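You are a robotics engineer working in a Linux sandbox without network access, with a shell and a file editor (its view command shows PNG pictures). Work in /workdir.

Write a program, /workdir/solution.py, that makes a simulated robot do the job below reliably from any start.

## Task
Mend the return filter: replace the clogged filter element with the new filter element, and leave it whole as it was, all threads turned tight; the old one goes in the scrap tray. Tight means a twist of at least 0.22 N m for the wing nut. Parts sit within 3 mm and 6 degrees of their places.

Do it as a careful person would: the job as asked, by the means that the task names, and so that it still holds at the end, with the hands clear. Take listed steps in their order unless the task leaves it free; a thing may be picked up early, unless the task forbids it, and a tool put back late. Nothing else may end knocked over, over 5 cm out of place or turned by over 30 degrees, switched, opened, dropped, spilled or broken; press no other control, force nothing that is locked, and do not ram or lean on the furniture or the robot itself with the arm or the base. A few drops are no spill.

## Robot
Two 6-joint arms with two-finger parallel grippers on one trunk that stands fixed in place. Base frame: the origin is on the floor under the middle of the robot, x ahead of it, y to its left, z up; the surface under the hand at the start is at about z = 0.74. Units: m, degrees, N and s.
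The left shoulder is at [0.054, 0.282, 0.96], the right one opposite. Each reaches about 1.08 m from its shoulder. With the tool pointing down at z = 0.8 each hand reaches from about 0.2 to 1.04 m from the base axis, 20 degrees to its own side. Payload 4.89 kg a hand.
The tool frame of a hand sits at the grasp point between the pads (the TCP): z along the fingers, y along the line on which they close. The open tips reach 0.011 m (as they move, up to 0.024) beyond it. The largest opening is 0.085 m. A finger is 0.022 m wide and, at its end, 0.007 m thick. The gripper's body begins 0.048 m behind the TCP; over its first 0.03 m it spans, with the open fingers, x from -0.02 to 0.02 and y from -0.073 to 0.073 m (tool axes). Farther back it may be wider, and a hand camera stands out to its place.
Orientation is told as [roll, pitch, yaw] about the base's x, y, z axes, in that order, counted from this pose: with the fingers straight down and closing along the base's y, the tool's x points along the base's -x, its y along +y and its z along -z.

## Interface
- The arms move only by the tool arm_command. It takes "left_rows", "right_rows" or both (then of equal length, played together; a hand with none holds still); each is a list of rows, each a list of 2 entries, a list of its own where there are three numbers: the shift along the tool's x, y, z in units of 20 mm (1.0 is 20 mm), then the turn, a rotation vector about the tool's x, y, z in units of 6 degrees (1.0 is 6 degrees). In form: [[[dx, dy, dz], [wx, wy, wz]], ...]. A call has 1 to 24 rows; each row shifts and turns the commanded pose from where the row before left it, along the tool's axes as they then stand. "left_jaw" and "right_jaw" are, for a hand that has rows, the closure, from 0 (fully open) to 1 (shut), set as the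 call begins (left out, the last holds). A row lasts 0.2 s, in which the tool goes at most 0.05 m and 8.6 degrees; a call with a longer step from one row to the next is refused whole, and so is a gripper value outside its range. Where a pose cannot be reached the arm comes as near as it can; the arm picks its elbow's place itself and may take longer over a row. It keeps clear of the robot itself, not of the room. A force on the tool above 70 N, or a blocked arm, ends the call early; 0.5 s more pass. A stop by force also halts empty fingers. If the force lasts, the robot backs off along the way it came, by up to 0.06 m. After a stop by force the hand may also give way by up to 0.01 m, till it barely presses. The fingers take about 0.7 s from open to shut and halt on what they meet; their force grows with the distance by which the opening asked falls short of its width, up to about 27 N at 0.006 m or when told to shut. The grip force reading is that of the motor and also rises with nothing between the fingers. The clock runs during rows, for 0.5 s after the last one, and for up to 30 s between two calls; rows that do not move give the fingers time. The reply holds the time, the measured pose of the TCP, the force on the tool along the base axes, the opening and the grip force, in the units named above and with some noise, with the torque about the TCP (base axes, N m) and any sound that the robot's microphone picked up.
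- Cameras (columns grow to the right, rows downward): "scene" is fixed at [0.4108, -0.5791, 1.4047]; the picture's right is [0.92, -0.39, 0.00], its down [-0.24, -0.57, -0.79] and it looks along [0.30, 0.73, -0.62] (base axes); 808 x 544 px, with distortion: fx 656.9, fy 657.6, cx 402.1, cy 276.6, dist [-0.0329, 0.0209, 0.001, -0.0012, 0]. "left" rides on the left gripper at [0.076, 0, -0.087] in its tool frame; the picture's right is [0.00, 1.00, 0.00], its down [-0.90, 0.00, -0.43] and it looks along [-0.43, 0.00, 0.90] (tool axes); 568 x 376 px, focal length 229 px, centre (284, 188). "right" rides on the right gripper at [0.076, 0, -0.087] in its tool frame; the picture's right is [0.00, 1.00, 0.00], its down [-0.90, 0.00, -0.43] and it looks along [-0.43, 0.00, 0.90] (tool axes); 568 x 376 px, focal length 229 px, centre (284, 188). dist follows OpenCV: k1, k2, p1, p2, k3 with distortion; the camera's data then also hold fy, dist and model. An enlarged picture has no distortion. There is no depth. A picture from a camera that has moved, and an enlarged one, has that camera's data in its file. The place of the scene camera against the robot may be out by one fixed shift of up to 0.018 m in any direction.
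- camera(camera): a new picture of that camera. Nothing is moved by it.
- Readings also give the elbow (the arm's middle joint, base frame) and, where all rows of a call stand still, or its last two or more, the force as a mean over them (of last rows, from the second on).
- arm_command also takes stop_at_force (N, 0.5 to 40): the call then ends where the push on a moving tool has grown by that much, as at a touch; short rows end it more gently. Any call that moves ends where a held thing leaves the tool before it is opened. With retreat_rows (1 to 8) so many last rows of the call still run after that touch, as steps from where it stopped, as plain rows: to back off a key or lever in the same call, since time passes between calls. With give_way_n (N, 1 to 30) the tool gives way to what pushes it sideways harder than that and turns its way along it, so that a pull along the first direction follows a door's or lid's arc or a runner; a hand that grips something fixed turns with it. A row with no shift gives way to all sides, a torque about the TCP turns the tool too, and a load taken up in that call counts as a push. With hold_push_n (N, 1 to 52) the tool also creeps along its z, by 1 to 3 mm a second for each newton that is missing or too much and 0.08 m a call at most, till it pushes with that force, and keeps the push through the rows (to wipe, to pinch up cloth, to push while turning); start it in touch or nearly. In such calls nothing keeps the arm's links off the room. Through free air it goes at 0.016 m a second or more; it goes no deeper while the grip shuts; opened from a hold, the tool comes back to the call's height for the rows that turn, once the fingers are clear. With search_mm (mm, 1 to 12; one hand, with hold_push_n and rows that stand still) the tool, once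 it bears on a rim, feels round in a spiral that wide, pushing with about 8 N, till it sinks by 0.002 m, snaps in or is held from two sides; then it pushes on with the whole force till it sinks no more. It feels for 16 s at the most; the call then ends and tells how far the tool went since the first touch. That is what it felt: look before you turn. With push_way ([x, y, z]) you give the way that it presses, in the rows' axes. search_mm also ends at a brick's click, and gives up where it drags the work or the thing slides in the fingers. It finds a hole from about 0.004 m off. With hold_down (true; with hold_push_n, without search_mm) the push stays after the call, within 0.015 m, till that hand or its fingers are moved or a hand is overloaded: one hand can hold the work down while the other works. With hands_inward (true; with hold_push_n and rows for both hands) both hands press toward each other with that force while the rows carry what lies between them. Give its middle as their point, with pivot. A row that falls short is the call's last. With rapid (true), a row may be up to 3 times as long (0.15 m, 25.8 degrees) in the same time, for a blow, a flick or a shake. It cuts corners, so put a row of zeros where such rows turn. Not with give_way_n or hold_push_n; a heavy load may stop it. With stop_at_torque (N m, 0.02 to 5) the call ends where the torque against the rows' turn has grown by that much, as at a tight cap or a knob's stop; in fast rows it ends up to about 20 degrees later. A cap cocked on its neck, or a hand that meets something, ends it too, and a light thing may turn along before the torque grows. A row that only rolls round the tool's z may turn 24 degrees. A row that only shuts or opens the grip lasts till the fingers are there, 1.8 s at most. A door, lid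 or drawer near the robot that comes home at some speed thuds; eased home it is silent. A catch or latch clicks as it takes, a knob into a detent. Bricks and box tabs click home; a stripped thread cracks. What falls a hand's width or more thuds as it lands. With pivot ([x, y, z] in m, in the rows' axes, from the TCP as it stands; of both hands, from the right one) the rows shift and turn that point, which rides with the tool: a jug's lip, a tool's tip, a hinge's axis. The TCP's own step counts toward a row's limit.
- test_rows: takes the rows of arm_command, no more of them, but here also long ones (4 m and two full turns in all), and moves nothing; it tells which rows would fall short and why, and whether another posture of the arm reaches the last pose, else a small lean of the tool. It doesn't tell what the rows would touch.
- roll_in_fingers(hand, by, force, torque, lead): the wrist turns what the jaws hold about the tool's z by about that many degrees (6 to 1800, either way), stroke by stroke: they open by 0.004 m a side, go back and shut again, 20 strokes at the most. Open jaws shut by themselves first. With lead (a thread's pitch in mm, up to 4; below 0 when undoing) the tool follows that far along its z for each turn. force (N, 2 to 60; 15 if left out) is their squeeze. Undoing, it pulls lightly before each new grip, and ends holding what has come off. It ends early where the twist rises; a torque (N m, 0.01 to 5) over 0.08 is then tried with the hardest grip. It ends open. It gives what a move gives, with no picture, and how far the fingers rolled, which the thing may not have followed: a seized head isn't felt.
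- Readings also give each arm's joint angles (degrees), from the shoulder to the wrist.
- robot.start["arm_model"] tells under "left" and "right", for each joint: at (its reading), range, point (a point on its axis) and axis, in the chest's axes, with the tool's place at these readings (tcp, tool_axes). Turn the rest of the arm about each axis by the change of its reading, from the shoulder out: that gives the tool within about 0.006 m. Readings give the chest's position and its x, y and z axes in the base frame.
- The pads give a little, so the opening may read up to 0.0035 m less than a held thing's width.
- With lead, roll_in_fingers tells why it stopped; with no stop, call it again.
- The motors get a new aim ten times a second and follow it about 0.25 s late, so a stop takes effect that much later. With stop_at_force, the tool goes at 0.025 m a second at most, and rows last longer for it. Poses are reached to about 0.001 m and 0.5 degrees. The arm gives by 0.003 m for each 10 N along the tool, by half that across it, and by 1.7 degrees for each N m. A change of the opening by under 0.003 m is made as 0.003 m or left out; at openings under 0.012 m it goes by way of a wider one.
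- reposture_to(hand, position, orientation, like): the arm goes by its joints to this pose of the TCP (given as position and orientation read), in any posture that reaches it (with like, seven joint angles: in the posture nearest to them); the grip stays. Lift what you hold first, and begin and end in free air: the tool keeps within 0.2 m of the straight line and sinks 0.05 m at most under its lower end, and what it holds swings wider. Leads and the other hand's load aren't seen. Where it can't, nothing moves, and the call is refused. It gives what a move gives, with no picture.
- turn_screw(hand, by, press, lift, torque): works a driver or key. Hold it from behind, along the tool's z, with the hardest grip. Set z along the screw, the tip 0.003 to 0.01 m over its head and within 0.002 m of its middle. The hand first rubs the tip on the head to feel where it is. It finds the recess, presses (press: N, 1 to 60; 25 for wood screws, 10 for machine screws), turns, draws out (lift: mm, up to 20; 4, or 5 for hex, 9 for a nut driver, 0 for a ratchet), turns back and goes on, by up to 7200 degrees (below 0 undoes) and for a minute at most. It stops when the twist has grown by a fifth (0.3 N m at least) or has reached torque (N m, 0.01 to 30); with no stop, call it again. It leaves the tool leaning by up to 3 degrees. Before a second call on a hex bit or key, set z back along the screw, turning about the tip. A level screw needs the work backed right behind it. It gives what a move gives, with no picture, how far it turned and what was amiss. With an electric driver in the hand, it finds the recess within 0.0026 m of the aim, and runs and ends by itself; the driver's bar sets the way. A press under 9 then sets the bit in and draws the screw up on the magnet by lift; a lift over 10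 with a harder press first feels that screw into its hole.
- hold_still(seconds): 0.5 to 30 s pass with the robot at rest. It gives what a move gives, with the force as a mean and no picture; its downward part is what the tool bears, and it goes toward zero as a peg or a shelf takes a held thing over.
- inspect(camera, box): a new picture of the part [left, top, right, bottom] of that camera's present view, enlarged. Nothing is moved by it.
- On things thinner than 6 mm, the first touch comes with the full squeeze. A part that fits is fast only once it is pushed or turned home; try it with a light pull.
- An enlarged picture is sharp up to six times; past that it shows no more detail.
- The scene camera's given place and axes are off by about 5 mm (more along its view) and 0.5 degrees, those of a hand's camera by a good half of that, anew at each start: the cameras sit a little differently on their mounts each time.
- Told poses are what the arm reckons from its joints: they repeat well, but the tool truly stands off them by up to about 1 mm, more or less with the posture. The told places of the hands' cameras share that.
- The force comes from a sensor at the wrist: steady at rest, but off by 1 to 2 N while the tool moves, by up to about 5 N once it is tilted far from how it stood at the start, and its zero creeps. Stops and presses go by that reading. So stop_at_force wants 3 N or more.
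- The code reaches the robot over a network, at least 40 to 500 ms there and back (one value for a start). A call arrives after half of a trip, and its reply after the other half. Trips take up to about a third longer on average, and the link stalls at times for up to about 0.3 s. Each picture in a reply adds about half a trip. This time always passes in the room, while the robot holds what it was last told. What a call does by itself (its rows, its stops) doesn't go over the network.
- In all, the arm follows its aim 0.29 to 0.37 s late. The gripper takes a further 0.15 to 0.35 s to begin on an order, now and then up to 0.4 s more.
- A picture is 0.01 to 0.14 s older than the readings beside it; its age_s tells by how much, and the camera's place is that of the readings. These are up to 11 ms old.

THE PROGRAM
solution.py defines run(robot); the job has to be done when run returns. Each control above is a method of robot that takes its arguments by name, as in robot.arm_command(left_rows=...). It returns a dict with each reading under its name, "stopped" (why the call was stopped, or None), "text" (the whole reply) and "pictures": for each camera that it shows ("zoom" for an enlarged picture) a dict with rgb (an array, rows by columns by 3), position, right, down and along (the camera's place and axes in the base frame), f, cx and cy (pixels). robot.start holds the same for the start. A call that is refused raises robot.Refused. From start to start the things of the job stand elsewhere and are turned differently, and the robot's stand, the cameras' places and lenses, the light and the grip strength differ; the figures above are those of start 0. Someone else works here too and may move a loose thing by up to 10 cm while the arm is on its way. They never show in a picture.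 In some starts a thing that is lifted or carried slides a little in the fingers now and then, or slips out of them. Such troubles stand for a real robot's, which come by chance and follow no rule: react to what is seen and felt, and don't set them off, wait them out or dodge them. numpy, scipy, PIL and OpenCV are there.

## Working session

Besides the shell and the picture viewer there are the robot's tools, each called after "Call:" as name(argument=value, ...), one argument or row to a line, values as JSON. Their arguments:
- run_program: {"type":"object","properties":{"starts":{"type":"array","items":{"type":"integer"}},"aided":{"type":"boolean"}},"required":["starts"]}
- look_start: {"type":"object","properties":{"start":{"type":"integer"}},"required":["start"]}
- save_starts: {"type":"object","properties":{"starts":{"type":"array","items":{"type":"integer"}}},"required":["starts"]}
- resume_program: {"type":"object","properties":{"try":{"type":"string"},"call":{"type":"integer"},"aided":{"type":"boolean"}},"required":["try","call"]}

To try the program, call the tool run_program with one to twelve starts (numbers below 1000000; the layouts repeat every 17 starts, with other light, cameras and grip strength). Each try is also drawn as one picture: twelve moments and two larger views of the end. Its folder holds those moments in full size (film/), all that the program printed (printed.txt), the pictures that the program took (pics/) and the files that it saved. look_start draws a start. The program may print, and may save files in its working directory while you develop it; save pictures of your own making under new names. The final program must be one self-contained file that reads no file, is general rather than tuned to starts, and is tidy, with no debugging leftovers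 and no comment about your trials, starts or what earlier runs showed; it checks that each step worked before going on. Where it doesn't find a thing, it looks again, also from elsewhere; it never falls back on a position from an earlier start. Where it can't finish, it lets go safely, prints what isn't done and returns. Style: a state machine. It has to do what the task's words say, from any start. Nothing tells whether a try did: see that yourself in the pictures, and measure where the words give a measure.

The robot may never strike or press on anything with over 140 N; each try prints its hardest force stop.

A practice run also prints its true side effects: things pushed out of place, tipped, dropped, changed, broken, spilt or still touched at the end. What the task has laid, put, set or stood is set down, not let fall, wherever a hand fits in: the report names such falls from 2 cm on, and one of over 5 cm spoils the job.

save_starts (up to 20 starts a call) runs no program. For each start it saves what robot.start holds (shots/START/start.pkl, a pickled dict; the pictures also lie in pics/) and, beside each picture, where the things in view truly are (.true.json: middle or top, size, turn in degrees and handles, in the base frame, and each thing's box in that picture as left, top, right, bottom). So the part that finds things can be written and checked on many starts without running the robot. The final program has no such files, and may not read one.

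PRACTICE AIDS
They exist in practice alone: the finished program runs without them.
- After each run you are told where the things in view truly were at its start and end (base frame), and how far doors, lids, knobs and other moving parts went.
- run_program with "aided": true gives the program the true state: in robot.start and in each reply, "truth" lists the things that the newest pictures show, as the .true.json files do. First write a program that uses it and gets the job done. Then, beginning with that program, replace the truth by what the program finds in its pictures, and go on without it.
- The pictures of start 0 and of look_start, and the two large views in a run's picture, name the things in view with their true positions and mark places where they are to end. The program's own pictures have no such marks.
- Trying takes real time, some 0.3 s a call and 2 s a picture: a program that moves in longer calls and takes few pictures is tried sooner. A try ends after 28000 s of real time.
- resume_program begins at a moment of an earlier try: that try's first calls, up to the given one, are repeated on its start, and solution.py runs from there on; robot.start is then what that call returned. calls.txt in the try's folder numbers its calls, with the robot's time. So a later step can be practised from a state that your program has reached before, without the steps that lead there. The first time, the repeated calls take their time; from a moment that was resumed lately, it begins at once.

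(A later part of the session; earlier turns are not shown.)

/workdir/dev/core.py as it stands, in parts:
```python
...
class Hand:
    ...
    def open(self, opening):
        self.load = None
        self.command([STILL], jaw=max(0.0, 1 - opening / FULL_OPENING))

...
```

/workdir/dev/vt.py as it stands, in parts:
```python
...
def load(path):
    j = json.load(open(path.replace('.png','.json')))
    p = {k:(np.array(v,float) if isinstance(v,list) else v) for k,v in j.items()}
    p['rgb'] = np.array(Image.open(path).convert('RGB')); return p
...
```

```bash
cd /workdir && n=$(grep -n ">> rescue" runs/016_start10/log.txt | head -1 | cut -d: -f1); sed -n "$((n-3)),+25p" runs/016_start10/log.txt | cut -c1-260; echo; n=$(grep -n ">> rescue" runs/016_start16/log.txt | head -1 | cut -d: -f1); sed -n "$((n-3)),+20p" runs/016_start16/log.txt | cut -c1-260
```

```text
186 t=306 r n4 d=[  0.   0. 117.] w=[0. 0. 0.] p=[0.659, 0.1255, 0.9287] o=[0.0, 0.0, -60.3] F=[-0.7, 0.4, 1.4] Tz=0.0 op=0.0787 g=0.1  
187 inspect z41 [177, 78, 394, 222]
      POSE housing z41 span=0.0025 score=0.74 m=[0.6603 0.1252 0.7825] ax=[-0. -0. -1.] 1.1s T e=[-1  1  0] tilt 180 yaw 158.0
>> rescue
>> grope right filter housing
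188 t=308 r n1 d=[0 0 0] w=[0 0 0] ht_jaw=0.07 p=[0.6591, 0.1255, 0.9284] o=[0.0, 0.0, -60.3] F=[-0.8, 0.3, 1.2] Tz=0.0 op=0.0787 g=0.1  
189 t=310 r n3 d=[-0.9  0.5  0.5] w=[  0.    0.  -60.3] p=[0.6605, 0.1249, 0.9273] o=[0.1, 0.0, 0.1] F=[-0.6, 0.2, 0.8] Tz=-0.02 op=0.0787 g=0.1  
190 t=311 r n2 d=[ 0.   0.1 68.5] w=[0. 0. 0.] p=[0.6601, 0.1249, 0.8593] o=[0.1, 0.0, -0.1] F=[-0.7, 0.5, 0.8] Tz=-0.01 op=0.0787 g=0.1  
191 t=315 r n16 d=[ 0.  0. 47.] w=[0. 0. 0.] _force=4.00 p=[0.6604, 0.1253, 0.8132] o=[0.1, 0.0, -0.1] F=[-0.6, 0.4, 1.2] Tz=-0.01 op=0.0787 g=0.0  
192 t=318 r n1 d=[0 0 0] w=[0 0 0] ht_jaw=1.00 p=[0.6603, 0.1252, 0.8123] o=[0.1, 0.0, -0.1] F=[-0.4, 0.2, 0.9] Tz=0.0 op=0.0589 g=29.3  
193 t=319 r n4 d=[  0.   0. -12.] w=[0. 0. 0.] p=[0.6609, 0.1253, 0.8245] o=[0.1, -0.1, -0.1] F=[-0.5, 0.4, -0.9] Tz=-0.03 op=0.0589 g=30.0  
>> tip_up right
>> choose_spot right filter housing
>> carry right
194 t=321 r n2 d=[  0.    0.  -32.7] w=[0. 0. 0.] p=[0.6607, 0.1254, 0.8571] o=[0.1, 0.0, -0.1] F=[-0.5, 0.3, -1.5] Tz=-0.02 op=0.0589 g=29.9  
195 t=322 r n5 d=[150.6   4.6  -0.1] w=[0. 0. 0.] p=[0.5098, 0.1293, 0.8574] o=[0.1, 0.0, -0.1] F=[-0.1, 0.4, -0.9] Tz=-0.02 op=0.0589 g=29.7  
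  REFUSED arm_command row 1 steps farther than a row can; nothing moved
>> recover
196 t=325 r n0 d=0 w=0 econds=2.00 p=[0.5101, 0.1293, 0.8574] o=[0.1, 0.0, -0.1] F=[-0.1, 0.5, -0.7] Tz=-0.02 op=0.0589 g=30.1  
>> choose_spot right filter housing
>> set_down right
>> carry right
  REFUSED arm_command row 1 steps farther than a row can; nothing moved
>> recover
197 t=328 r n0 d=0 w=0 econds=2.00 p=[0.5101, 0.1293, 0.8574] o=[0.1, 0.0, -0.1] F=[-0.1, 0.3, -0.7] Tz=-0.02 op=0.0589 g=29.7  
>> choose_spot right filter housing

521 t=863 r n4 d=[  0.   0. 117.] w=[-0.4 -0.1  0.2] p=[0.5856, -0.2852, 0.9289] o=[0.3, 0.0, 38.8] F=[1.2, -0.3, -0.6] Tz=0.0 op=0.0792 g=0.1  
522 inspect z109 [173, 76, 385, 217]
      POSE housing z109 span=0.0025 score=0.81 m=[ 0.5868 -0.2853  0.7694] ax=[0.71 0.71 0.  ] 1.3s T e=[ 1  0 -1] tilt 90 yaw -45.0
>> rescue
>> grope right filter housing
523 t=866 r n1 d=[0 0 0] w=[0 0 0] ht_jaw=0.07 p=[0.5854, -0.2859, 0.929] o=[0.3, -0.1, 38.8] F=[0.9, -0.1, -0.5] Tz=0.0 op=0.0792 g=0.0  
524 t=868 r n2 d=[-1.  -0.6  0.5] w=[ 0.   0.  38.7] p=[0.5866, -0.286, 0.9286] o=[0.2, -0.1, -0.2] F=[0.6, -0.1, -0.9] Tz=0.0 op=0.0792 g=0.1  
525 t=869 r n2 d=[-0.1  0.2 68.9] w=[0. 0. 0.] p=[0.5864, -0.285, 0.8597] o=[0.2, 0.0, 0.0] F=[1.2, -0.4, -0.3] Tz=0.0 op=0.0792 g=0.1  
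526 t=873 r n16 d=[ 0.   0.  47.2] w=[0. 0. 0.] _force=4.00 p=[0.5866, -0.2847, 0.8127] o=[0.2, 0.0, 0.0] F=[1.0, 0.2, -0.3] Tz=0.01 op=0.0792 g=0.1  
527 t=876 r n1 d=[0 0 0] w=[0 0 0] ht_jaw=1.00 p=[0.5875, -0.2859, 0.8223] o=[0.2, -0.1, -0.1] F=[-1.4, -2.7, 20.0] Tz=0.02 op=0.0 g=22.1  
!! SETBACK grope the fingers didn't close on the filter housing
>> recover
528 t=878 r n0 d=0 w=0 econds=2.00 p=[0.5876, -0.2858, 0.8223] o=[0.2, -0.1, -0.1] F=[-1.1, -2.6, 19.9] Tz=0.01 op=0.0 g=22.0  
529 t=881 r n1 d=[0 0 0] w=[0 0 0] ht_jaw=0.35 p=[0.5876, -0.2857, 0.8218] o=[0.2, -0.1, -0.1] F=[1.2, 0.0, -1.0] Tz=0.0 op=0.0552 g=0.1  
530 t=883 r n4 d=[   0.     0.  -115.5] w=[0. 0. 0.] p=[0.5867, -0.2856, 0.9281] o=[0.2, -0.1, -0.1] F=[1.3, 0.0, -1.4] Tz=-0.02 op=0.0552 g=0.1  
>> search
>> look_round right filter housing
531 t=884 r n4 d=[   0.     0.  -116.9] w=[0. 0. 0.] p=[0.5871, -0.2861, 1.0455] o=[0.2, -0.2, -0.1] F=[1.3, -0.1, -1.4] Tz=-0.02 op=0.0552 g=0.2  
532 t=886 r n3 d=[-76.2   0.4   0.3] w=[0. 0. 0.] p=[0.6635, -0.2859, 1.0452] o=[0.2, 0.2, -0.1] F=[0.6, -0.4, -1.0] Tz=-0.01 op=0.0552 g=0.1  
533 camera z109 
      odd_places [[0.586, -0.281]]
```

```bash
cd /workdir && n=$(grep -n "go down" runs/016_start16/log.txt | head -1 | cut -d: -f1); sed -n "$((n-62)),+66p" runs/016_start16/log.txt | cut -c1-200
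```

```text
>> thread right
312 t=492 r n1 d=[0.3 0.7 8.7] w=[0. 0. 0.] p=[0.8369, -0.0596, 0.9104] o=[-0.2, 0.0, 0.1] F=[0.4, 0.1, -0.1] Tz=0.02 op=0.032 g=31.8  
313 t=494 r n1 d=[ 0.4 -0.5  0.2] w=[0. 0. 0.] p=[0.8369, -0.0607, 0.9107] o=[-0.2, -0.1, 0.1] F=[0.3, -0.1, -0.3] Tz=-0.01 op=0.032 g=31.9  
314 t=495 r n1 d=[0.4 0.6 0.5] w=[0. 0. 0.] p=[0.8362, -0.0593, 0.9095] o=[-0.2, 0.0, 0.1] F=[0.5, 0.1, -0.7] Tz=0.01 op=0.032 g=31.9  
315 t=496 r n1 d=[-0.3 -0.8 -0.7] w=[0. 0. 0.] p=[0.8358, -0.0601, 0.9104] o=[-0.2, -0.1, 0.1] F=[0.3, 0.0, -0.8] Tz=0.0 op=0.032 g=31.5  
316 t=497 r n1 d=[-0.7  0.   0.2] w=[0. 0. 0.] p=[0.8365, -0.0605, 0.9103] o=[-0.2, 0.0, 0.1] F=[0.4, 0.0, -0.4] Tz=-0.01 op=0.032 g=32.0  
317 t=500 r n9 d=[ 0.  0. 12.] w=[0. 0. 0.] _force=4.00 p=[0.8364, -0.0606, 0.8985] o=[-0.2, 0.0, 0.1] F=[0.3, 0.3, -0.2] Tz=0.01 op=0.032 g=31.7  
318 t=503 r n10 d=[ 0.   0.  29.1] w=[0. 0. 0.] _force=4.00 p=[0.8364, -0.0604, 0.8697] o=[-0.2, 0.0, 0.1] F=[0.5, 0.4, 0.0] Tz=0.02 op=0.032 g=31.9  
319 t=505 r n9 d=[ 0.   0.  12.2] w=[0. 0. 0.] _force=4.00 p=[0.837, -0.0603, 0.8641] o=[-0.2, 0.0, 0.1] F=[0.8, 0.3, 0.4] Tz=0.0 op=0.032 g=31.4 STOP stopped in row 7 (right hand): the force on the t
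320 t=506 r n5 d=[0.  0.  6.9] w=[0. 0. 0.] _force=4.00 p=[0.8369, -0.0602, 0.864] o=[-0.2, -0.1, 0.1] F=[0.4, 0.3, 0.3] Tz=0.01 op=0.032 g=31.8 STOP stopped in row 3 (right hand): the force on the to
321 t=508 r n5 d=[  0.    0.  -46.2] w=[0. 0. 0.] p=[0.8369, -0.0601, 0.9101] o=[-0.2, 0.0, 0.1] F=[0.7, 0.3, -1.1] Tz=-0.01 op=0.032 g=32.3  
322 t=510 r n1 d=[ 0.4  0.  -0.1] w=[0. 0. 0.] p=[0.837, -0.06, 0.9101] o=[-0.2, 0.0, 0.1] F=[0.6, 0.5, -0.7] Tz=-0.01 op=0.032 g=31.6  
323 t=511 r n1 d=[ 0.5 -0.1 -0.1] w=[0. 0. 0.] p=[0.8361, -0.0599, 0.9104] o=[-0.2, -0.1, 0.1] F=[0.7, 0.2, -0.9] Tz=0.0 op=0.032 g=32.1  
324 t=512 r n1 d=[-0.4 -0.2  0.2] w=[0. 0. 0.] p=[0.8369, -0.0604, 0.9097] o=[-0.2, 0.0, 0.1] F=[0.5, 0.4, -0.9] Tz=0.0 op=0.032 g=32.3  
325 t=513 r n1 d=[ 0.4  0.3 -0.5] w=[0. 0. 0.] p=[0.836, -0.0598, 0.9099] o=[-0.2, -0.1, 0.1] F=[0.4, 0.3, -0.7] Tz=0.0 op=0.032 g=31.7  
326 t=514 r n1 d=[-0.5 -0.3 -0.3] w=[0. 0. 0.] p=[0.8367, -0.0602, 0.9105] o=[-0.2, 0.0, 0.1] F=[0.2, -0.2, -1.1] Tz=0.0 op=0.032 g=31.4  
327 t=517 r n9 d=[ 0.   0.  12.1] w=[0. 0. 0.] _force=4.00 p=[0.837, -0.0602, 0.899] o=[-0.2, 0.0, 0.1] F=[0.2, 0.5, -0.6] Tz=0.0 op=0.032 g=32.1  
328 t=520 r n10 d=[ 0.   0.  29.3] w=[0. 0. 0.] _force=4.00 p=[0.8368, -0.0606, 0.87] o=[-0.2, 0.0, 0.1] F=[0.5, 0.3, -0.4] Tz=0.01 op=0.032 g=32.0  
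329 t=522 r n9 d=[ 0.   0.  12.3] w=[0. 0. 0.] _force=4.00 p=[0.8368, -0.0604, 0.8639] o=[-0.2, -0.1, 0.1] F=[-0.2, 0.0, 0.2] Tz=0.0 op=0.032 g=32.3 STOP stopped in row 7 (right hand): the force on th
330 t=524 r n5 d=[0.  0.  6.7] w=[0. 0. 0.] _force=4.00 p=[0.8367, -0.0603, 0.864] o=[-0.2, -0.1, 0.1] F=[0.3, 0.0, 0.5] Tz=0.01 op=0.032 g=32.3 STOP stopped in row 4 (right hand): the force on the to
331 t=526 r n5 d=[  0.    0.  -46.2] w=[0. 0. 0.] p=[0.8366, -0.0604, 0.9099] o=[-0.2, 0.0, 0.1] F=[0.0, 0.6, -1.1] Tz=-0.01 op=0.032 g=31.6  
332 t=527 r n1 d=[ 1.4  0.3 -0.3] w=[0. 0. 0.] p=[0.8353, -0.0599, 0.9104] o=[-0.2, -0.1, 0.1] F=[0.4, 0.4, -0.9] Tz=-0.01 op=0.032 g=32.3  
333 t=529 r n9 d=[ 0.  0. 12.] w=[0. 0. 0.] _force=4.00 p=[0.8357, -0.06, 0.8986] o=[-0.2, 0.0, 0.1] F=[0.8, -0.3, -0.2] Tz=0.01 op=0.032 g=31.6  
334 t=532 r n10 d=[ 0.   0.  29.1] w=[0. 0. 0.] _force=4.00 p=[0.8357, -0.0604, 0.8695] o=[-0.2, 0.0, 0.1] F=[0.0, 0.0, -0.2] Tz=0.01 op=0.032 g=31.9  
335 t=534 r n9 d=[ 0.   0.  12.1] w=[0. 0. 0.] _force=4.00 p=[0.8357, -0.06, 0.8639] o=[-0.2, -0.1, 0.1] F=[0.5, 0.0, 0.9] Tz=0.01 op=0.032 g=31.6 STOP stopped in row 7 (right hand): the force on the 
336 t=536 r n5 d=[0.  0.  6.7] w=[0. 0. 0.] _force=4.00 p=[0.8355, -0.0601, 0.8639] o=[-0.2, -0.1, 0.1] F=[0.2, 0.2, 0.6] Tz=0.01 op=0.032 g=31.5 STOP stopped in row 3 (right hand): the force on the t
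337 t=538 r n5 d=[  0.    0.  -46.3] w=[0. 0. 0.] p=[0.8354, -0.0603, 0.9106] o=[-0.2, 0.0, 0.1] F=[0.5, 0.1, -1.0] Tz=0.0 op=0.032 g=31.9  
338 t=539 r n1 d=[-2.4  0.2  0.4] w=[0. 0. 0.] p=[0.8375, -0.0603, 0.9101] o=[-0.2, 0.0, 0.1] F=[0.3, 0.0, -0.9] Tz=-0.01 op=0.032 g=31.7  
339 t=541 r n8 d=[ 0.  0. 12.] w=[0. 0. 0.] _force=4.00 p=[0.8372, -0.0604, 0.9062] o=[-0.2, 0.0, 0.1] F=[0.2, 0.2, -1.1] Tz=-0.02 op=0.032 g=31.8 STOP stopped in row 6 (right hand): the force on the 
340 t=543 r n6 d=[0. 0. 8.] w=[0. 0. 0.] _force=4.00 p=[0.837, -0.0602, 0.8984] o=[-0.2, 0.0, 0.1] F=[-0.1, 0.1, -0.3] Tz=0.01 op=0.032 g=32.0  
341 t=546 r n10 d=[ 0.  0. 29.] w=[0. 0. 0.] _force=4.00 p=[0.8371, -0.0604, 0.8696] o=[-0.2, 0.1, 0.1] F=[-2.4, 0.9, 0.1] Tz=0.02 op=0.032 g=31.4  
342 t=548 r n9 d=[ 0.   0.  12.1] w=[0. 0. 0.] _force=4.00 p=[0.8367, -0.06, 0.8641] o=[-0.2, -0.1, 0.1] F=[-0.8, -0.4, 0.3] Tz=0.02 op=0.032 g=31.4 STOP stopped in row 6 (right hand): the force on th
343 t=550 r n5 d=[0.  0.  6.9] w=[0. 0. 0.] _force=4.00 p=[0.8367, -0.0601, 0.8641] o=[-0.2, 0.0, 0.1] F=[-0.1, 0.1, 0.3] Tz=0.02 op=0.032 g=31.7 STOP stopped in row 3 (right hand): the force on the t
344 t=552 r n5 d=[  0.    0.  -46.1] w=[0. 0. 0.] p=[0.8378, -0.0604, 0.9098] o=[-0.2, 0.0, 0.1] F=[0.5, 0.0, -0.9] Tz=-0.01 op=0.032 g=31.7  
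345 t=553 r n1 d=[ 1.3  1.6 -0.4] w=[0. 0. 0.] p=[0.8361, -0.0582, 0.9104] o=[-0.2, -0.1, 0.1] F=[0.5, 0.1, -0.9] Tz=-0.01 op=0.032 g=32.0  
346 t=554 r n1 d=[-0.4 -0.6  0.2] w=[0. 0. 0.] p=[0.8371, -0.0588, 0.9101] o=[-0.2, 0.0, 0.1] F=[0.6, 0.2, -0.9] Tz=-0.01 op=0.032 g=32.0  
347 t=555 r n1 d=[ 0.6  0.  -0.1] w=[0. 0. 0.] p=[0.8357, -0.0593, 0.9104] o=[-0.2, -0.1, 0.1] F=[0.9, 0.2, -0.7] Tz=0.0 op=0.032 g=31.5  
348 t=556 r n1 d=[-0.8  0.5  0.2] w=[0. 0. 0.] p=[0.8369, -0.0589, 0.9098] o=[-0.2, 0.0, 0.1] F=[0.7, 0.1, -0.9] Tz=0.0 op=0.032 g=31.4  
349 t=557 r n1 d=[ 0.4  0.1 -0.4] w=[0. 0. 0.] p=[0.8361, -0.0584, 0.9102] o=[-0.2, -0.1, 0.1] F=[0.6, 0.5, -1.0] Tz=-0.01 op=0.032 g=31.7  
350 t=559 r n8 d=[ 0.  0. 12.] w=[0. 0. 0.] _force=4.00 p=[0.8364, -0.0592, 0.9059] o=[-0.3, 0.0, 0.1] F=[0.5, -1.4, -1.2] Tz=0.01 op=0.032 g=31.7 STOP stopped in row 6 (right hand): the force on the 
351 t=561 r n6 d=[0.  0.  7.7] w=[0. 0. 0.] _force=4.00 p=[0.8364, -0.0591, 0.9061] o=[-0.2, -0.1, 0.1] F=[0.9, -0.1, -0.7] Tz=0.0 op=0.032 g=31.7 STOP stopped in row 4 (right hand): the force on the 
352 t=562 r n1 d=[ 0.   0.  -4.1] w=[0. 0. 0.] p=[0.8367, -0.0585, 0.9097] o=[-0.2, 0.0, 0.1] F=[0.6, 0.1, -1.4] Tz=-0.01 op=0.032 g=31.4  
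353 t=563 r n1 d=[ 0.2 -2.9 -0.5] w=[0. 0. 0.] p=[0.8366, -0.061, 0.9109] o=[-0.2, -0.1, 0.1] F=[0.6, 0.4, -1.1] Tz=-0.01 op=0.032 g=31.5  
354 t=564 r n1 d=[ 0.1 -0.4  0.7] w=[0. 0. 0.] p=[0.8361, -0.0618, 0.9098] o=[-0.2, -0.1, 0.1] F=[0.6, 0.2, -0.8] Tz=0.01 op=0.032 g=32.0  
355 t=565 r n1 d=[-0.4  0.4 -0.4] w=[0. 0. 0.] p=[0.836, -0.0618, 0.9097] o=[-0.2, -0.1, 0.1] F=[0.6, 0.3, -0.9] Tz=0.01 op=0.032 g=31.9  
356 t=566 r n1 d=[-0.5  0.4 -0.5] w=[0. 0. 0.] p=[0.8366, -0.0609, 0.9105] o=[-0.2, 0.0, 0.1] F=[0.5, 0.2, -1.0] Tz=0.01 op=0.032 g=31.7  
357 t=567 r n1 d=[ 0.1 -0.5  0.3] w=[0. 0. 0.] p=[0.8367, -0.061, 0.9107] o=[-0.2, -0.1, 0.1] F=[0.4, 0.1, -1.1] Tz=-0.01 op=0.032 g=32.1  
358 t=570 r n9 d=[ 0.   0.  12.1] w=[0. 0. 0.] _force=4.00 p=[0.8369, -0.0607, 0.906] o=[-0.2, 0.0, 0.1] F=[-0.3, 0.5, -1.4] Tz=-0.01 op=0.032 g=32.1 STOP stopped in row 7 (right hand): the force on t
359 t=571 r n6 d=[0.  0.  7.8] w=[0. 0. 0.] _force=4.00 p=[0.8368, -0.0612, 0.9064] o=[-0.2, -0.1, 0.1] F=[0.8, 0.1, -0.3] Tz=0.0 op=0.032 g=31.9 STOP stopped in row 3 (right hand): the force on the t
360 t=572 r n1 d=[ 0.   0.  -3.8] w=[0. 0. 0.] p=[0.8369, -0.0611, 0.9097] o=[-0.2, 0.0, 0.1] F=[0.9, 0.1, -0.8] Tz=-0.01 op=0.032 g=31.8  
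361 t=573 r n1 d=[ 2.9  1.  -0.5] w=[0. 0. 0.] p=[0.8339, -0.0601, 0.9103] o=[-0.2, -0.1, 0.1] F=[0.8, -0.1, -1.2] Tz=-0.01 op=0.032 g=31.8  
362 t=575 r n9 d=[ 0.  0. 12.] w=[0. 0. 0.] _force=4.00 p=[0.8349, -0.06, 0.9066] o=[-0.2, -0.1, 0.1] F=[1.5, -0.2, 0.1] Tz=0.01 op=0.032 g=31.8 STOP stopped in row 6 (right hand): the force on the to
363 t=577 r n6 d=[0.  0.  8.4] w=[0. 0. 0.] _force=4.00 p=[0.8345, -0.06, 0.9066] o=[-0.2, -0.2, 0.1] F=[2.9, 0.1, 0.5] Tz=0.01 op=0.032 g=31.8 STOP stopped in row 4 (right hand): the force on the too
364 t=578 r n1 d=[ 0.   0.  -3.6] w=[0. 0. 0.] p=[0.8342, -0.0608, 0.9096] o=[-0.2, 0.0, 0.1] F=[1.0, 0.4, -1.0] Tz=0.0 op=0.032 g=31.6  
365 t=579 r n1 d=[-4.8  0.7 -0.6] w=[0. 0. 0.] p=[0.8385, -0.0598, 0.9109] o=[-0.2, 0.0, 0.1] F=[0.5, -0.3, -0.8] Tz=-0.02 op=0.032 g=31.4  
366 t=580 r n1 d=[-0.5 -0.3  0.7] w=[0. 0. 0.] p=[0.8396, -0.0605, 0.9098] o=[-0.2, 0.0, 0.1] F=[0.5, -0.2, -0.5] Tz=0.0 op=0.032 g=31.5  
367 t=582 r n1 d=[ 0.6  0.4 -0.4] w=[0. 0. 0.] p=[0.8387, -0.0592, 0.9106] o=[-0.2, -0.1, 0.1] F=[0.8, 0.0, -0.4] Tz=-0.01 op=0.032 g=31.5  
368 t=583 r n1 d=[-0.3 -0.9  0.4] w=[0. 0. 0.] p=[0.8396, -0.0604, 0.9102] o=[-0.2, 0.0, 0.1] F=[0.5, -0.1, -0.7] Tz=0.0 op=0.032 g=31.4  
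369 t=584 r n1 d=[ 0.6  0.3 -0. ] w=[0. 0. 0.] p=[0.8386, -0.0595, 0.9101] o=[-0.2, -0.1, 0.1] F=[0.5, 0.3, -0.6] Tz=0.0 op=0.032 g=31.6  
370 t=586 r n8 d=[ 0.  0. 12.] w=[0. 0. 0.] _force=4.00 p=[0.838, -0.0598, 0.9072] o=[-0.2, 0.0, 0.1] F=[-0.4, 0.0, 0.3] Tz=0.0 op=0.032 g=32.0 STOP stopped in row 5 (right hand): the force on the too
371 t=587 r n6 d=[0. 0. 9.] w=[0. 0. 0.] _force=4.00 p=[0.8376, -0.06, 0.9067] o=[-0.2, 0.0, 0.1] F=[-0.1, -0.3, 0.3] Tz=0.0 op=0.032 g=31.8 STOP stopped in row 4 (right hand): the force on the tool c
372 t=588 r n1 d=[ 0.   0.  -3.5] w=[0. 0. 0.] p=[0.8388, -0.0605, 0.9101] o=[-0.2, 0.0, 0.1] F=[0.8, -0.1, -0.7] Tz=-0.01 op=0.032 g=31.9  
!! SETBACK thread the magnet ring doesn't go down on the stud
>> recover
373 t=591 r n0 d=0 w=0 econds=2.00 p=[0.8388, -0.0604, 0.91] o=[-0.2, 0.0, 0.1] F=[0.6, -0.1, -1.0] Tz=-0.02 op=0.032 g=31.9  
>> choose_spot right magnet ring
>> set_down right
```

```bash
cd /workdir && for r in 1 7; do n=$(grep -n "come to stand" runs/016_start$r/log.txt | head -1 | cut -d: -f1); sed -n "$((n-19)),+21p" runs/016_start$r/log.txt | cut -c1-200; echo; done; grep -n "find_tray" runs/016_start7/log.txt; n=$(grep -n "SETBACK.*slipped" runs/016_start7/log.txt | tail -1 | cut -d: -f1); sed -n "$((n-14)),+16p" runs/016_start7/log.txt | cut -c1-250
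```

```text
375 inspect z89 [113, 45, 282, 157]
      POSE element z89 span=0.0025 score=0.75 m=[ 0.8512 -0.1247  0.765 ] ax=[0. 0. 1.] 0.6s T e=[ 1  1 -1] tilt 0 yaw -85.0
>> rescue
376 t=665 l n17 d=[-148.1  479.6 -121.4] w=[ 0.   0.  86.5] p=[0.4998, 0.4197, 1.0492] o=[-0.2, 0.0, 0.0] F=[-0.1, 0.1, 0.0] Tz=0.01 op=0.0654 g=0.0  
>> grope right clogged filter element
377 t=666 r n1 d=[0 0 0] w=[0 0 0] ht_jaw=0.24 p=[0.5001, -0.4186, 1.0501] o=[-0.1, -0.1, -0.3] F=[0.4, 0.2, -0.1] Tz=0.02 op=0.0642 g=0.1  
378 t=670 r n14 d=[-351.2  293.9  122. ] w=[0. 0. 0.] p=[0.8517, -0.1255, 0.9277] o=[-0.2, 0.0, -0.3] F=[0.4, 0.2, -0.1] Tz=0.02 op=0.0642 g=0.0  
379 t=672 r n4 d=[  0.5   0.8 106.7] w=[0. 0. 0.] p=[0.8512, -0.1251, 0.8208] o=[-0.1, 0.0, -0.3] F=[0.9, 0.0, -0.1] Tz=0.03 op=0.0642 g=0.0  
380 t=675 r n10 d=[ 0.   0.  29.9] w=[0. 0. 0.] _force=4.00 p=[0.8515, -0.1249, 0.7915] o=[-0.1, -0.1, -0.3] F=[0.4, -0.2, 0.0] Tz=0.03 op=0.0642 g=0.0  
381 t=678 r n1 d=[0 0 0] w=[0 0 0] ht_jaw=1.00 p=[0.8515, -0.1249, 0.7916] o=[-0.1, -0.1, -0.3] F=[0.5, 0.2, 0.1] Tz=0.03 op=0.0445 g=29.0  
382 t=679 r n4 d=[  0.   0. -12.] w=[0. 0. 0.] p=[0.8515, -0.125, 0.8035] o=[-0.1, -0.1, -0.3] F=[0.5, 0.0, -0.8] Tz=0.02 op=0.0445 g=28.5  
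>> choose_spot right clogged filter element
>> set_down right
>> carry right
383 t=681 r n2 d=[  0.    0.  -43.3] w=[0. 0. 0.] p=[0.8515, -0.1251, 0.8469] o=[-0.1, -0.1, -0.3] F=[0.4, -0.1, -0.7] Tz=0.02 op=0.0445 g=28.9  
384 t=682 r n3 d=[95.6 23.7  0.1] w=[0. 0. 0.] p=[0.7557, -0.1009, 0.8462] o=[-0.1, -0.1, -0.3] F=[0.3, 0.0, -0.6] Tz=0.02 op=0.0445 g=28.3  
385 t=684 r n2 d=[45.8 11.2 26.8] w=[0. 0. 0.] p=[0.7104, -0.0893, 0.8197] o=[-0.1, -0.1, -0.3] F=[0.5, 0.2, -0.4] Tz=0.02 op=0.0445 g=28.8  
386 t=685 r n1 d=[0. 0. 7.] w=[0. 0. 0.] p=[0.7103, -0.0898, 0.8124] o=[-0.1, -0.1, -0.3] F=[0.3, 0.0, -0.6] Tz=0.02 op=0.0445 g=28.6  
387 t=689 r n15 d=[ 0.   0.  25.9] w=[0. 0. 0.] _force=4.00 p=[0.7105, -0.0897, 0.7875] o=[-0.1, -0.1, -0.3] F=[0.4, -0.1, -0.1] Tz=0.02 op=0.0445 g=28.6  
!! SETBACK set_down the clogged filter element didn't come to stand
>> recover
388 t=692 r n0 d=0 w=0 econds=2.00 p=[0.7105, -0.0897, 0.7875] o=[-0.1, -0.1, -0.3] F=[0.3, -0.1, 0.4] Tz=0.02 op=0.0445 g=28.5  

      POSE  collar z37 span=0.0025 score=0.69 m=[0.7651 0.1404 0.8665] ax=[0. 0. 1.] 0.5s T e=[0 0 1] tilt 0 yaw -90.0
>> rescue
>> grope left sealing collar
167 t=290 l n1 d=[0 0 0] w=[0 0 0] ft_jaw=0.50 p=[0.7656, 0.1404, 0.928] o=[-0.1, 0.1, 0.1] F=[0.3, 0.6, 0.0] Tz=0.01 op=0.0429 g=0.1  
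168 t=292 l n1 d=[0.6 0.1 0. ] w=[0. 0. 0.] p=[0.7656, 0.1404, 0.928] o=[-0.1, 0.1, 0.1] F=[0.3, 0.6, -0.1] Tz=0.01 op=0.0429 g=0.1  
169 t=293 l n1 d=[ 0.1 -0.  24.8] w=[0. 0. 0.] p=[0.7648, 0.1405, 0.9034] o=[-0.1, 0.1, 0.1] F=[0.4, 0.2, 0.5] Tz=0.01 op=0.0429 g=0.2  
170 t=296 l n7 d=[ 0.   0.  20.6] w=[0. 0. 0.] _force=4.00 p=[0.7653, 0.1403, 0.8851] o=[-0.1, 0.1, 0.1] F=[0.3, 0.5, 1.3] Tz=0.01 op=0.0429 g=0.1 STOP stopped in row 7 (left hand): the force on the t
171 t=297 l n1 d=[ 0.   0.  -2.9] w=[0. 0. 0.] p=[0.765, 0.1405, 0.8878] o=[-0.1, 0.1, 0.1] F=[0.4, 0.4, 0.2] Tz=0.0 op=0.0429 g=0.0  
172 t=300 l n1 d=[0 0 0] w=[0 0 0] ft_jaw=1.00 p=[0.7651, 0.1404, 0.8878] o=[-0.1, 0.1, 0.1] F=[0.5, 0.5, 0.1] Tz=0.0 op=0.0228 g=36.1  
173 t=302 l n4 d=[  0.   0. -12.] w=[0. 0. 0.] p=[0.7652, 0.1403, 0.8995] o=[-0.1, 0.1, 0.1] F=[0.1, 0.5, 0.2] Tz=-0.01 op=0.0228 g=35.4  
>> choose_spot left sealing collar
>> set_down left
>> carry left
174 t=303 l n2 d=[  0.   0. -26.] w=[0. 0. 0.] p=[0.7655, 0.1403, 0.9253] o=[-0.1, 0.1, 0.1] F=[0.4, 0.6, -0.1] Tz=0.0 op=0.0228 g=35.8  
175 t=304 l n1 d=[ 4.   0.  -0.2] w=[0. 0. 0.] p=[0.7614, 0.1405, 0.9264] o=[-0.1, 0.1, 0.1] F=[0.6, 0.4, 0.2] Tz=0.0 op=0.0228 g=36.0  
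176 t=306 l n1 d=[23.4 -0.1 18.2] w=[0. 0. 0.] p=[0.7377, 0.1407, 0.9078] o=[-0.1, 0.0, 0.1] F=[0.2, 0.5, 0.2] Tz=0.01 op=0.0228 g=35.8  
177 t=307 l n4 d=[ 77.9  -0.4 115. ] w=[0. 0. 0.] p=[0.6596, 0.1395, 0.7926] o=[-0.1, 0.0, 0.1] F=[0.5, 0.8, 0.1] Tz=0.0 op=0.0228 g=35.1  
178 t=308 l n1 d=[ 0.   0.  10.4] w=[0. 0. 0.] p=[0.6591, 0.1397, 0.782] o=[-0.1, 0.1, 0.1] F=[0.5, 0.4, 0.3] Tz=0.02 op=0.0228 g=35.9  
179 t=312 l n10 d=[ 0.   0.  16.4] w=[0. 0. 0.] _force=4.00 p=[0.6597, 0.1392, 0.7665] o=[-0.1, 0.1, 0.1] F=[0.1, 0.5, 0.8] Tz=0.02 op=0.0228 g=35.3  
!! SETBACK set_down the sealing collar didn't come to stand
>> recover
180 t=314 l n0 d=0 w=0 econds=2.00 p=[0.6598, 0.1392, 0.7666] o=[-0.1, 0.1, 0.1] F=[0.0, 0.8, 0.6] Tz=0.03 op=0.0228 g=35.8  

10:      find_tray [ 0.823 -0.073  0.744]
19:      find_tray [ 0.821 -0.087  0.744]
467:      find_tray [ 0.824 -0.085  0.744]
377 inspect z92 [210, 57, 336, 141]
      POSE element z92 span=0.012 score=0.58 m=[ 0.7309 -0.0634  0.7623] ax=[1.   0.09 0.  ] 0.5s T e=[0 0 0] tilt 90 yaw -84.0
378 t=678 l n9 d=[48.6  7.   0.4] w=[  0.    0.  -67.4] p=[0.731, -0.0631, 1.0456] o=[-0.1, 0.0, 67.4] F=[0.8, 0.4, 0.1] Tz=0.01 op=0.0654 g=0.1  
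379 t=680 l n4 d=[  0.   0. 117.] w=[0. 0. 0.] p=[0.7308, -0.0632, 0.9287] o=[0.0, 0.0, 67.3] F=[0.1, 0.5, 0.7] Tz=0.0 op=0.0654 g=0.1  
380 inspect z93 [217, 109, 357, 202]
      POSE element z93 span=0.0025 score=0.59 m=[ 0.7311 -0.063   0.7623] ax=[1.   0.09 0.  ] 0.6s T e=[0 0 0] tilt 90 yaw -84.0
>> rescue
>> grope left clogged filter element
381 t=683 l n1 d=[0 0 0] w=[0 0 0] ft_jaw=0.24 p=[0.7309, -0.0632, 0.9288] o=[-0.1, 0.0, 67.3] F=[0.3, 0.4, 0.5] Tz=0.0 op=0.0654 g=0.0  
382 t=684 l n3 d=[-0.3  0.   0.5] w=[ 0.   0.  67.4] p=[0.731, -0.0632, 0.9278] o=[-0.1, 0.0, -0.1] F=[1.2, 0.6, 0.5] Tz=0.01 op=0.0654 g=0.1  
383 t=686 l n4 d=[ -0.    0.1 107. ] w=[0. 0. 0.] p=[0.7314, -0.0632, 0.8213] o=[-0.1, 0.0, 0.1] F=[0.8, 0.4, 0.4] Tz=0.01 op=0.0654 g=0.0  
384 t=689 l n11 d=[ 0.   0.  30.2] w=[0. 0. 0.] _force=4.00 p=[0.7312, -0.0634, 0.7913] o=[-0.1, 0.0, 0.1] F=[0.6, 0.2, 0.7] Tz=0.02 op=0.0654 g=0.1  
385 t=692 l n1 d=[0 0 0] w=[0 0 0] ft_jaw=1.00 p=[0.7315, -0.0636, 0.7925] o=[-0.1, 0.0, 0.1] F=[0.6, 0.7, 3.2] Tz=0.0 op=0.0399 g=34.3  
386 t=694 l n4 d=[  0.   0. -12.] w=[0. 0. 0.] p=[0.732, -0.0637, 0.808] o=[-0.2, 0.0, 0.1] F=[1.8, 0.5, 9.8] Tz=-0.02 op=0.0 g=26.1  
!! SETBACK grope the clogged filter element slipped out
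>> recover
387 t=697 l n0 d=0 w=0 econds=2.00 p=[0.732, -0.0637, 0.808] o=[-0.2, 0.0, 0.1] F=[1.5, 0.2, 9.7] Tz=0.0 op=0.0 g=25.9  
```

```bash
cd /workdir && n=$(grep -n "^312 t=" runs/016_start16/log.txt | head -1 | cut -d: -f1); sed -n "$((n-42)),+43p" runs/016_start16/log.txt | cut -c1-220; grep -h HOLD runs/01[46]_start*/log.txt | grep -v "slid=-\?0\.[0-9]" | cut -c1-200
```

```text
>> carry right
284 t=452 r n1 d=[  0.    0.  -22.2] w=[0. 0. 0.] p=[0.6201, 0.0194, 0.7861] o=[-0.2, 0.0, 0.1] F=[0.0, 0.0, -1.1] Tz=-0.02 op=0.0419 g=32.3  
285 t=454 r n7 d=[-186.4  -69.  -133. ] w=[0. 0. 0.] p=[0.8067, -0.0496, 0.9195] o=[-0.2, 0.0, 0.1] F=[0.4, 0.2, -0.4] Tz=0.0 op=0.0419 g=31.8  
286 t=455 r n1 d=[-29.8 -10.8   0.3] w=[0. 0. 0.] p=[0.8363, -0.0605, 0.9191] o=[-0.2, -0.1, 0.1] F=[0.3, 0.1, -0.8] Tz=0.0 op=0.0419 g=31.6  
287 inspect z52 [217, 181, 338, 261]
      HOLD bypass disc held=[ 0.17  0.23 24.07] slid=-0.3 [([0.835, -0.06, 0.899], 0)] [ 0.8363 -0.0604  0.8953]
>> thread right
288 t=457 r n1 d=[0.  0.2 9.3] w=[0. 0. 0.] p=[0.8364, -0.0596, 0.9101] o=[-0.2, -0.1, 0.1] F=[0.1, 0.0, -0.1] Tz=0.0 op=0.0419 g=31.7  
289 t=458 r n1 d=[-0.  -0.6  0.3] w=[0. 0. 0.] p=[0.8361, -0.0604, 0.91] o=[-0.2, -0.1, 0.1] F=[0.5, 0.5, -0.5] Tz=0.0 op=0.0419 g=31.4  
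290 t=461 r n9 d=[ 0.   0.  12.1] w=[0. 0. 0.] _force=4.00 p=[0.8362, -0.0607, 0.8976] o=[-0.2, -0.1, 0.1] F=[0.3, 0.3, -0.2] Tz=0.02 op=0.0419 g=31.4  
291 t=464 r n13 d=[ 0.   0.  36.9] w=[0. 0. 0.] _force=4.00 p=[0.8365, -0.0608, 0.8615] o=[-0.2, -0.1, 0.1] F=[0.3, 0.5, -0.1] Tz=0.01 op=0.0419 g=31.8  
292 t=467 r n9 d=[ 0.   0.  12.3] w=[0. 0. 0.] _force=4.00 p=[0.8362, -0.0606, 0.853] o=[-0.2, -0.1, 0.1] F=[-0.1, 0.3, 0.5] Tz=0.0 op=0.0419 g=31.6 STOP stopped in row 9 (right hand): the force on the tool changed by as
293 t=469 r n1 d=[0 0 0] w=[0 0 0] ht_jaw=0.27 p=[0.8362, -0.0606, 0.8531] o=[-0.2, 0.0, 0.1] F=[0.3, 0.4, -0.1] Tz=0.0 op=0.0624 g=0.0  
294 t=470 r n3 d=[  0.   0. -75.] w=[0. 0. 0.] p=[0.8362, -0.0605, 0.9276] o=[-0.2, -0.1, 0.1] F=[-0.3, 0.0, -0.4] Tz=-0.01 op=0.0624 g=0.1  
295 t=471 r n1 d=[-0.1  0.4 -0.2] w=[0. 0. 0.] p=[0.8364, -0.0604, 0.9279] o=[-0.2, 0.0, 0.1] F=[0.2, 0.0, -0.7] Tz=-0.01 op=0.0624 g=0.1  
296 inspect z53 [231, 169, 326, 232]
      FIT STUD z53 score=0.70 c=[ 0.8365 -0.06    0.881 ] dg=[0.16 0.16 0.  ] T [0.835, -0.06, 0.814] [0.748, 0.881] tilt 0
>> build
>> pick right magnet ring
297 t=474 r n1 d=[0 0 0] w=[0 0 0] ht_jaw=0.39 p=[0.8368, -0.0598, 0.9278] o=[-0.2, 0.0, 0.1] F=[0.6, 0.1, -0.8] Tz=-0.01 op=0.0525 g=0.1  
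>> locate right magnet ring
298 t=476 r n5 d=[136.4 -69.5  -0. ] w=[0. 0. 0.] p=[0.6999, -0.1303, 0.928] o=[-0.1, -0.2, 0.1] F=[0.4, 0.5, 0.0] Tz=-0.02 op=0.0525 g=0.1  
299 inspect z54 [231, 48, 331, 114]
      FIT MAGNET z54 score=0.83 c=[ 0.6297 -0.1296  0.748 ] dg=[-0.17  0.03  0.  ] T [0.63, -0.13, 0.744] [0.74, 0.748] tilt 0
300 t=478 r n3 d=[70.2  0.4  0. ] w=[0. 0. 0.] p=[0.6294, -0.1295, 0.9279] o=[-0.2, -0.2, 0.1] F=[0.5, 0.1, -0.3] Tz=0.0 op=0.0525 g=0.0  
301 t=479 r n4 d=[ -0.1  -0.  135. ] w=[0. 0. 0.] p=[0.6302, -0.1294, 0.7941] o=[-0.2, -0.1, 0.1] F=[0.5, 0.2, 0.1] Tz=0.0 op=0.0525 g=0.0  
302 inspect z55 [231, 167, 325, 230]
      FIT MAGNET z55 score=0.88 c=[ 0.6305 -0.1297  0.748 ] dg=[ 0.77 -0.1   0.  ] T [0.63, -0.13, 0.744] [0.74, 0.748] tilt 0
>> grasp right magnet ring
303 t=481 r n1 d=[-0.5 -0.2 18.2] w=[0. 0. 0.] p=[0.6302, -0.1299, 0.7754] o=[-0.2, 0.0, 0.1] F=[0.8, 0.2, 0.2] Tz=0.01 op=0.0525 g=0.0  
304 t=483 r n3 d=[-0.1  0.1 10.5] w=[0. 0. 0.] _force=6.00 p=[0.6304, -0.13, 0.7646] o=[-0.2, 0.0, 0.1] F=[0.6, 0.1, 0.3] Tz=0.01 op=0.0525 g=0.1  
305 t=484 r n1 d=[0 0 0] w=[0 0 0] ht_jaw=1.00 p=[0.6303, -0.13, 0.7646] o=[-0.2, 0.0, 0.1] F=[0.4, 0.1, 0.3] Tz=0.01 op=0.032 g=31.8  
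306 inspect z56 [230, 194, 325, 256]
      FIT MAGNET z56 score=0.79 c=[ 0.6304 -0.1301  0.748 ] dg=[-0.08 -0.36  0.  ] T [0.63, -0.13, 0.744] [0.74, 0.748] tilt 0
>> carry right
307 t=486 r n1 d=[  0.    0.  -21.5] w=[0. 0. 0.] p=[0.6297, -0.13, 0.786] o=[-0.2, 0.0, 0.1] F=[0.7, 0.5, -0.8] Tz=-0.02 op=0.032 g=32.0  
308 t=488 r n3 d=[-22.8   7.7 -75.7] w=[0. 0. 0.] p=[0.6534, -0.1219, 0.8621] o=[-0.2, 0.0, 0.1] F=[0.4, 0.2, -0.7] Tz=0.0 op=0.032 g=31.5  
309 t=490 r n6 d=[-157.1   53.1  -57.4] w=[0. 0. 0.] p=[0.8097, -0.0679, 0.9197] o=[-0.2, 0.0, 0.1] F=[0.2, 0.3, -0.5] Tz=0.0 op=0.032 g=31.4  
310 t=491 r n1 d=[-26.6   8.1   0.2] w=[0. 0. 0.] p=[0.8367, -0.0604, 0.9198] o=[-0.2, -0.1, 0.1] F=[0.2, 0.1, -0.5] Tz=-0.01 op=0.032 g=31.5  
311 inspect z57 [229, 189, 326, 254]
      HOLD magnet ring held=[ 0.03  0.22 24.43] slid=-0.2 [([0.836, -0.06, 0.899], 0)] [ 0.8368 -0.0606  0.8947]
>> thread right
312 t=492 r n1 d=[0.3 0.7 8.7] w=[0. 0. 0.] p=[0.8369, -0.0596, 0.9104] o=[-0.2, 0.0, 0.1] F=[0.4, 0.1, -0.1] Tz=0.02 op=0.032 g=31.8  
313 t=494 r n1 d=[ 0.4 -0.5  0.2] w=[0. 0. 0.] p=[0.8369, -0.0607, 0.9107] o=[-0.2, -0.1, 0.1] F=[0.3, -0.1, -0.3] Tz=-0.01 op=0.032 g=31.9  
```

```bash
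cd /workdir && python3 - <<'E'
import pickle,glob,numpy as np,sys
sys.path.insert(0,'dev')
seen=set()
for f in sorted(glob.glob('runs/016_start*/fits.pkl')):
    for r in pickle.load(open(f,'rb')):
        if r['name']!='pose': continue
        m,ax,sc=r['fit']; t=r['truth']
        lying=abs(ax[2])<.5
        if lying: sc/=.7
        e=np.linalg.norm(m-t['centre']) if t else 9
        key=(f,r['part'],r['span'],tuple(np.round(m,2)),lying)
        if key in seen: continue
        seen.add(key)
        if (e>.01 and sc>.4) or (e<.01 and sc<.55): print(f[5:16],r['n'],r['part'][-7:],r['span'],'LY' if lying else 'up','%.2f'%sc,np.round(m,3),'e=%.3f'%e,t and t['tilt'])
E
for r in 0 1 2 5 7 8 10 16; do grep -c look_round runs/016_start$r/log.txt; grep -c ">> search" runs/016_start$r/log.txt; done | paste - -
```

```text
016_start0/ 60 element 0.05 up 0.59 [0.688 0.028 0.807] e=0.101 90
016_start0/ 64 element 0.012 up 0.69 [0.686 0.038 0.801] e=0.109 90
016_start1/ 35  spring 0.05 LY 0.61 [0.803 0.064 0.749] e=0.103 0
016_start1/ 40  spring 0.05 LY 0.47 [ 0.752 -0.01   0.749] e=0.054 0
016_start10 30 housing 0.05 up 0.42 [0.659 0.126 0.782] e=0.003 180
016_start10 31 housing 0.05 up 0.44 [ 0.904 -0.082  0.782] e=0.319 180
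016_start10 32 housing 0.05 LY 0.54 [ 0.741 -0.06   0.769] e=0.201 180
016_start16 84 housing 0.05 LY 0.56 [ 0.842 -0.06   0.769] e=0.340 90
016_start16 85 housing 0.05 LY 0.53 [ 0.843 -0.066  0.769] e=0.338 90
016_start16 91 housing 0.05 up 0.43 [ 0.82  -0.056  0.812] e=0.331 90
016_start16 98 housing 0.012 up 0.42 [ 0.821 -0.054  0.816] e=0.333 90
016_start16 132 housing 0.05 LY 0.44 [ 0.648 -0.244  0.769] e=0.047 90
016_start16 143 housing 0.05 LY 0.45 [ 0.658 -0.242  0.769] e=0.057 90
016_start16 182 housing 0.05 LY 0.42 [ 0.672 -0.27   0.769] e=0.048 90
016_start16 187 housing 0.05 LY 0.42 [ 0.644 -0.313  0.769] e=0.018 90
016_start16 193 housing 0.05 LY 0.49 [ 0.665 -0.263  0.769] e=0.048 90
016_start2/ 98 housing 0.05 LY 0.44 [0.824 0.073 0.769] e=0.178 180
016_start2/ 99 housing 0.05 LY 0.47 [0.84  0.04  0.769] e=0.192 180
016_start2/ 114 housing 0.05 up 0.30 [0.65  0.043 0.782] e=0.001 180
016_start5/ 25 ing nut 0.05 LY 0.48 [0.886 0.121 0.748] e=0.323 0
016_start5/ 27 ing nut 0.05 LY 0.42 [ 0.763 -0.167  0.748] e=0.092 0
016_start5/ 32 ing nut 0.05 LY 0.45 [ 0.736 -0.173  0.748] e=0.072 0
016_start5/ 47  spring 0.05 LY 0.95 [ 0.736 -0.012  0.749] e=0.105 0
016_start5/ 51  spring 0.05 LY 0.55 [ 0.722 -0.227  0.749] e=0.160 0
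016_start5/ 105 housing 0.05 up 0.17 [ 0.472 -0.019  0.782] e=0.009 0
016_start5/ 109 housing 0.05 LY 0.48 [ 0.729 -0.011  0.769] e=0.266 0
016_start7/ 88 element 0.05 LY 0.42 [ 0.727 -0.042  0.762] e=0.022 90
016_start7/ 144 element 0.05 up 0.66 [0.785 0.14  0.798] e=9.000 None
016_start7/ 151 element 0.012 up 0.67 [0.785 0.139 0.801] e=9.000 None
016_start7/ 155 element 0.05 LY 0.65 [ 0.531 -0.04   0.762] e=0.012 90
016_start8/ 57 element 0.05 up 0.61 [0.828 0.044 0.798] e=0.160 90
13	13
5	5
10	8
6	4
14	12
12	12
7	7
13	11
```

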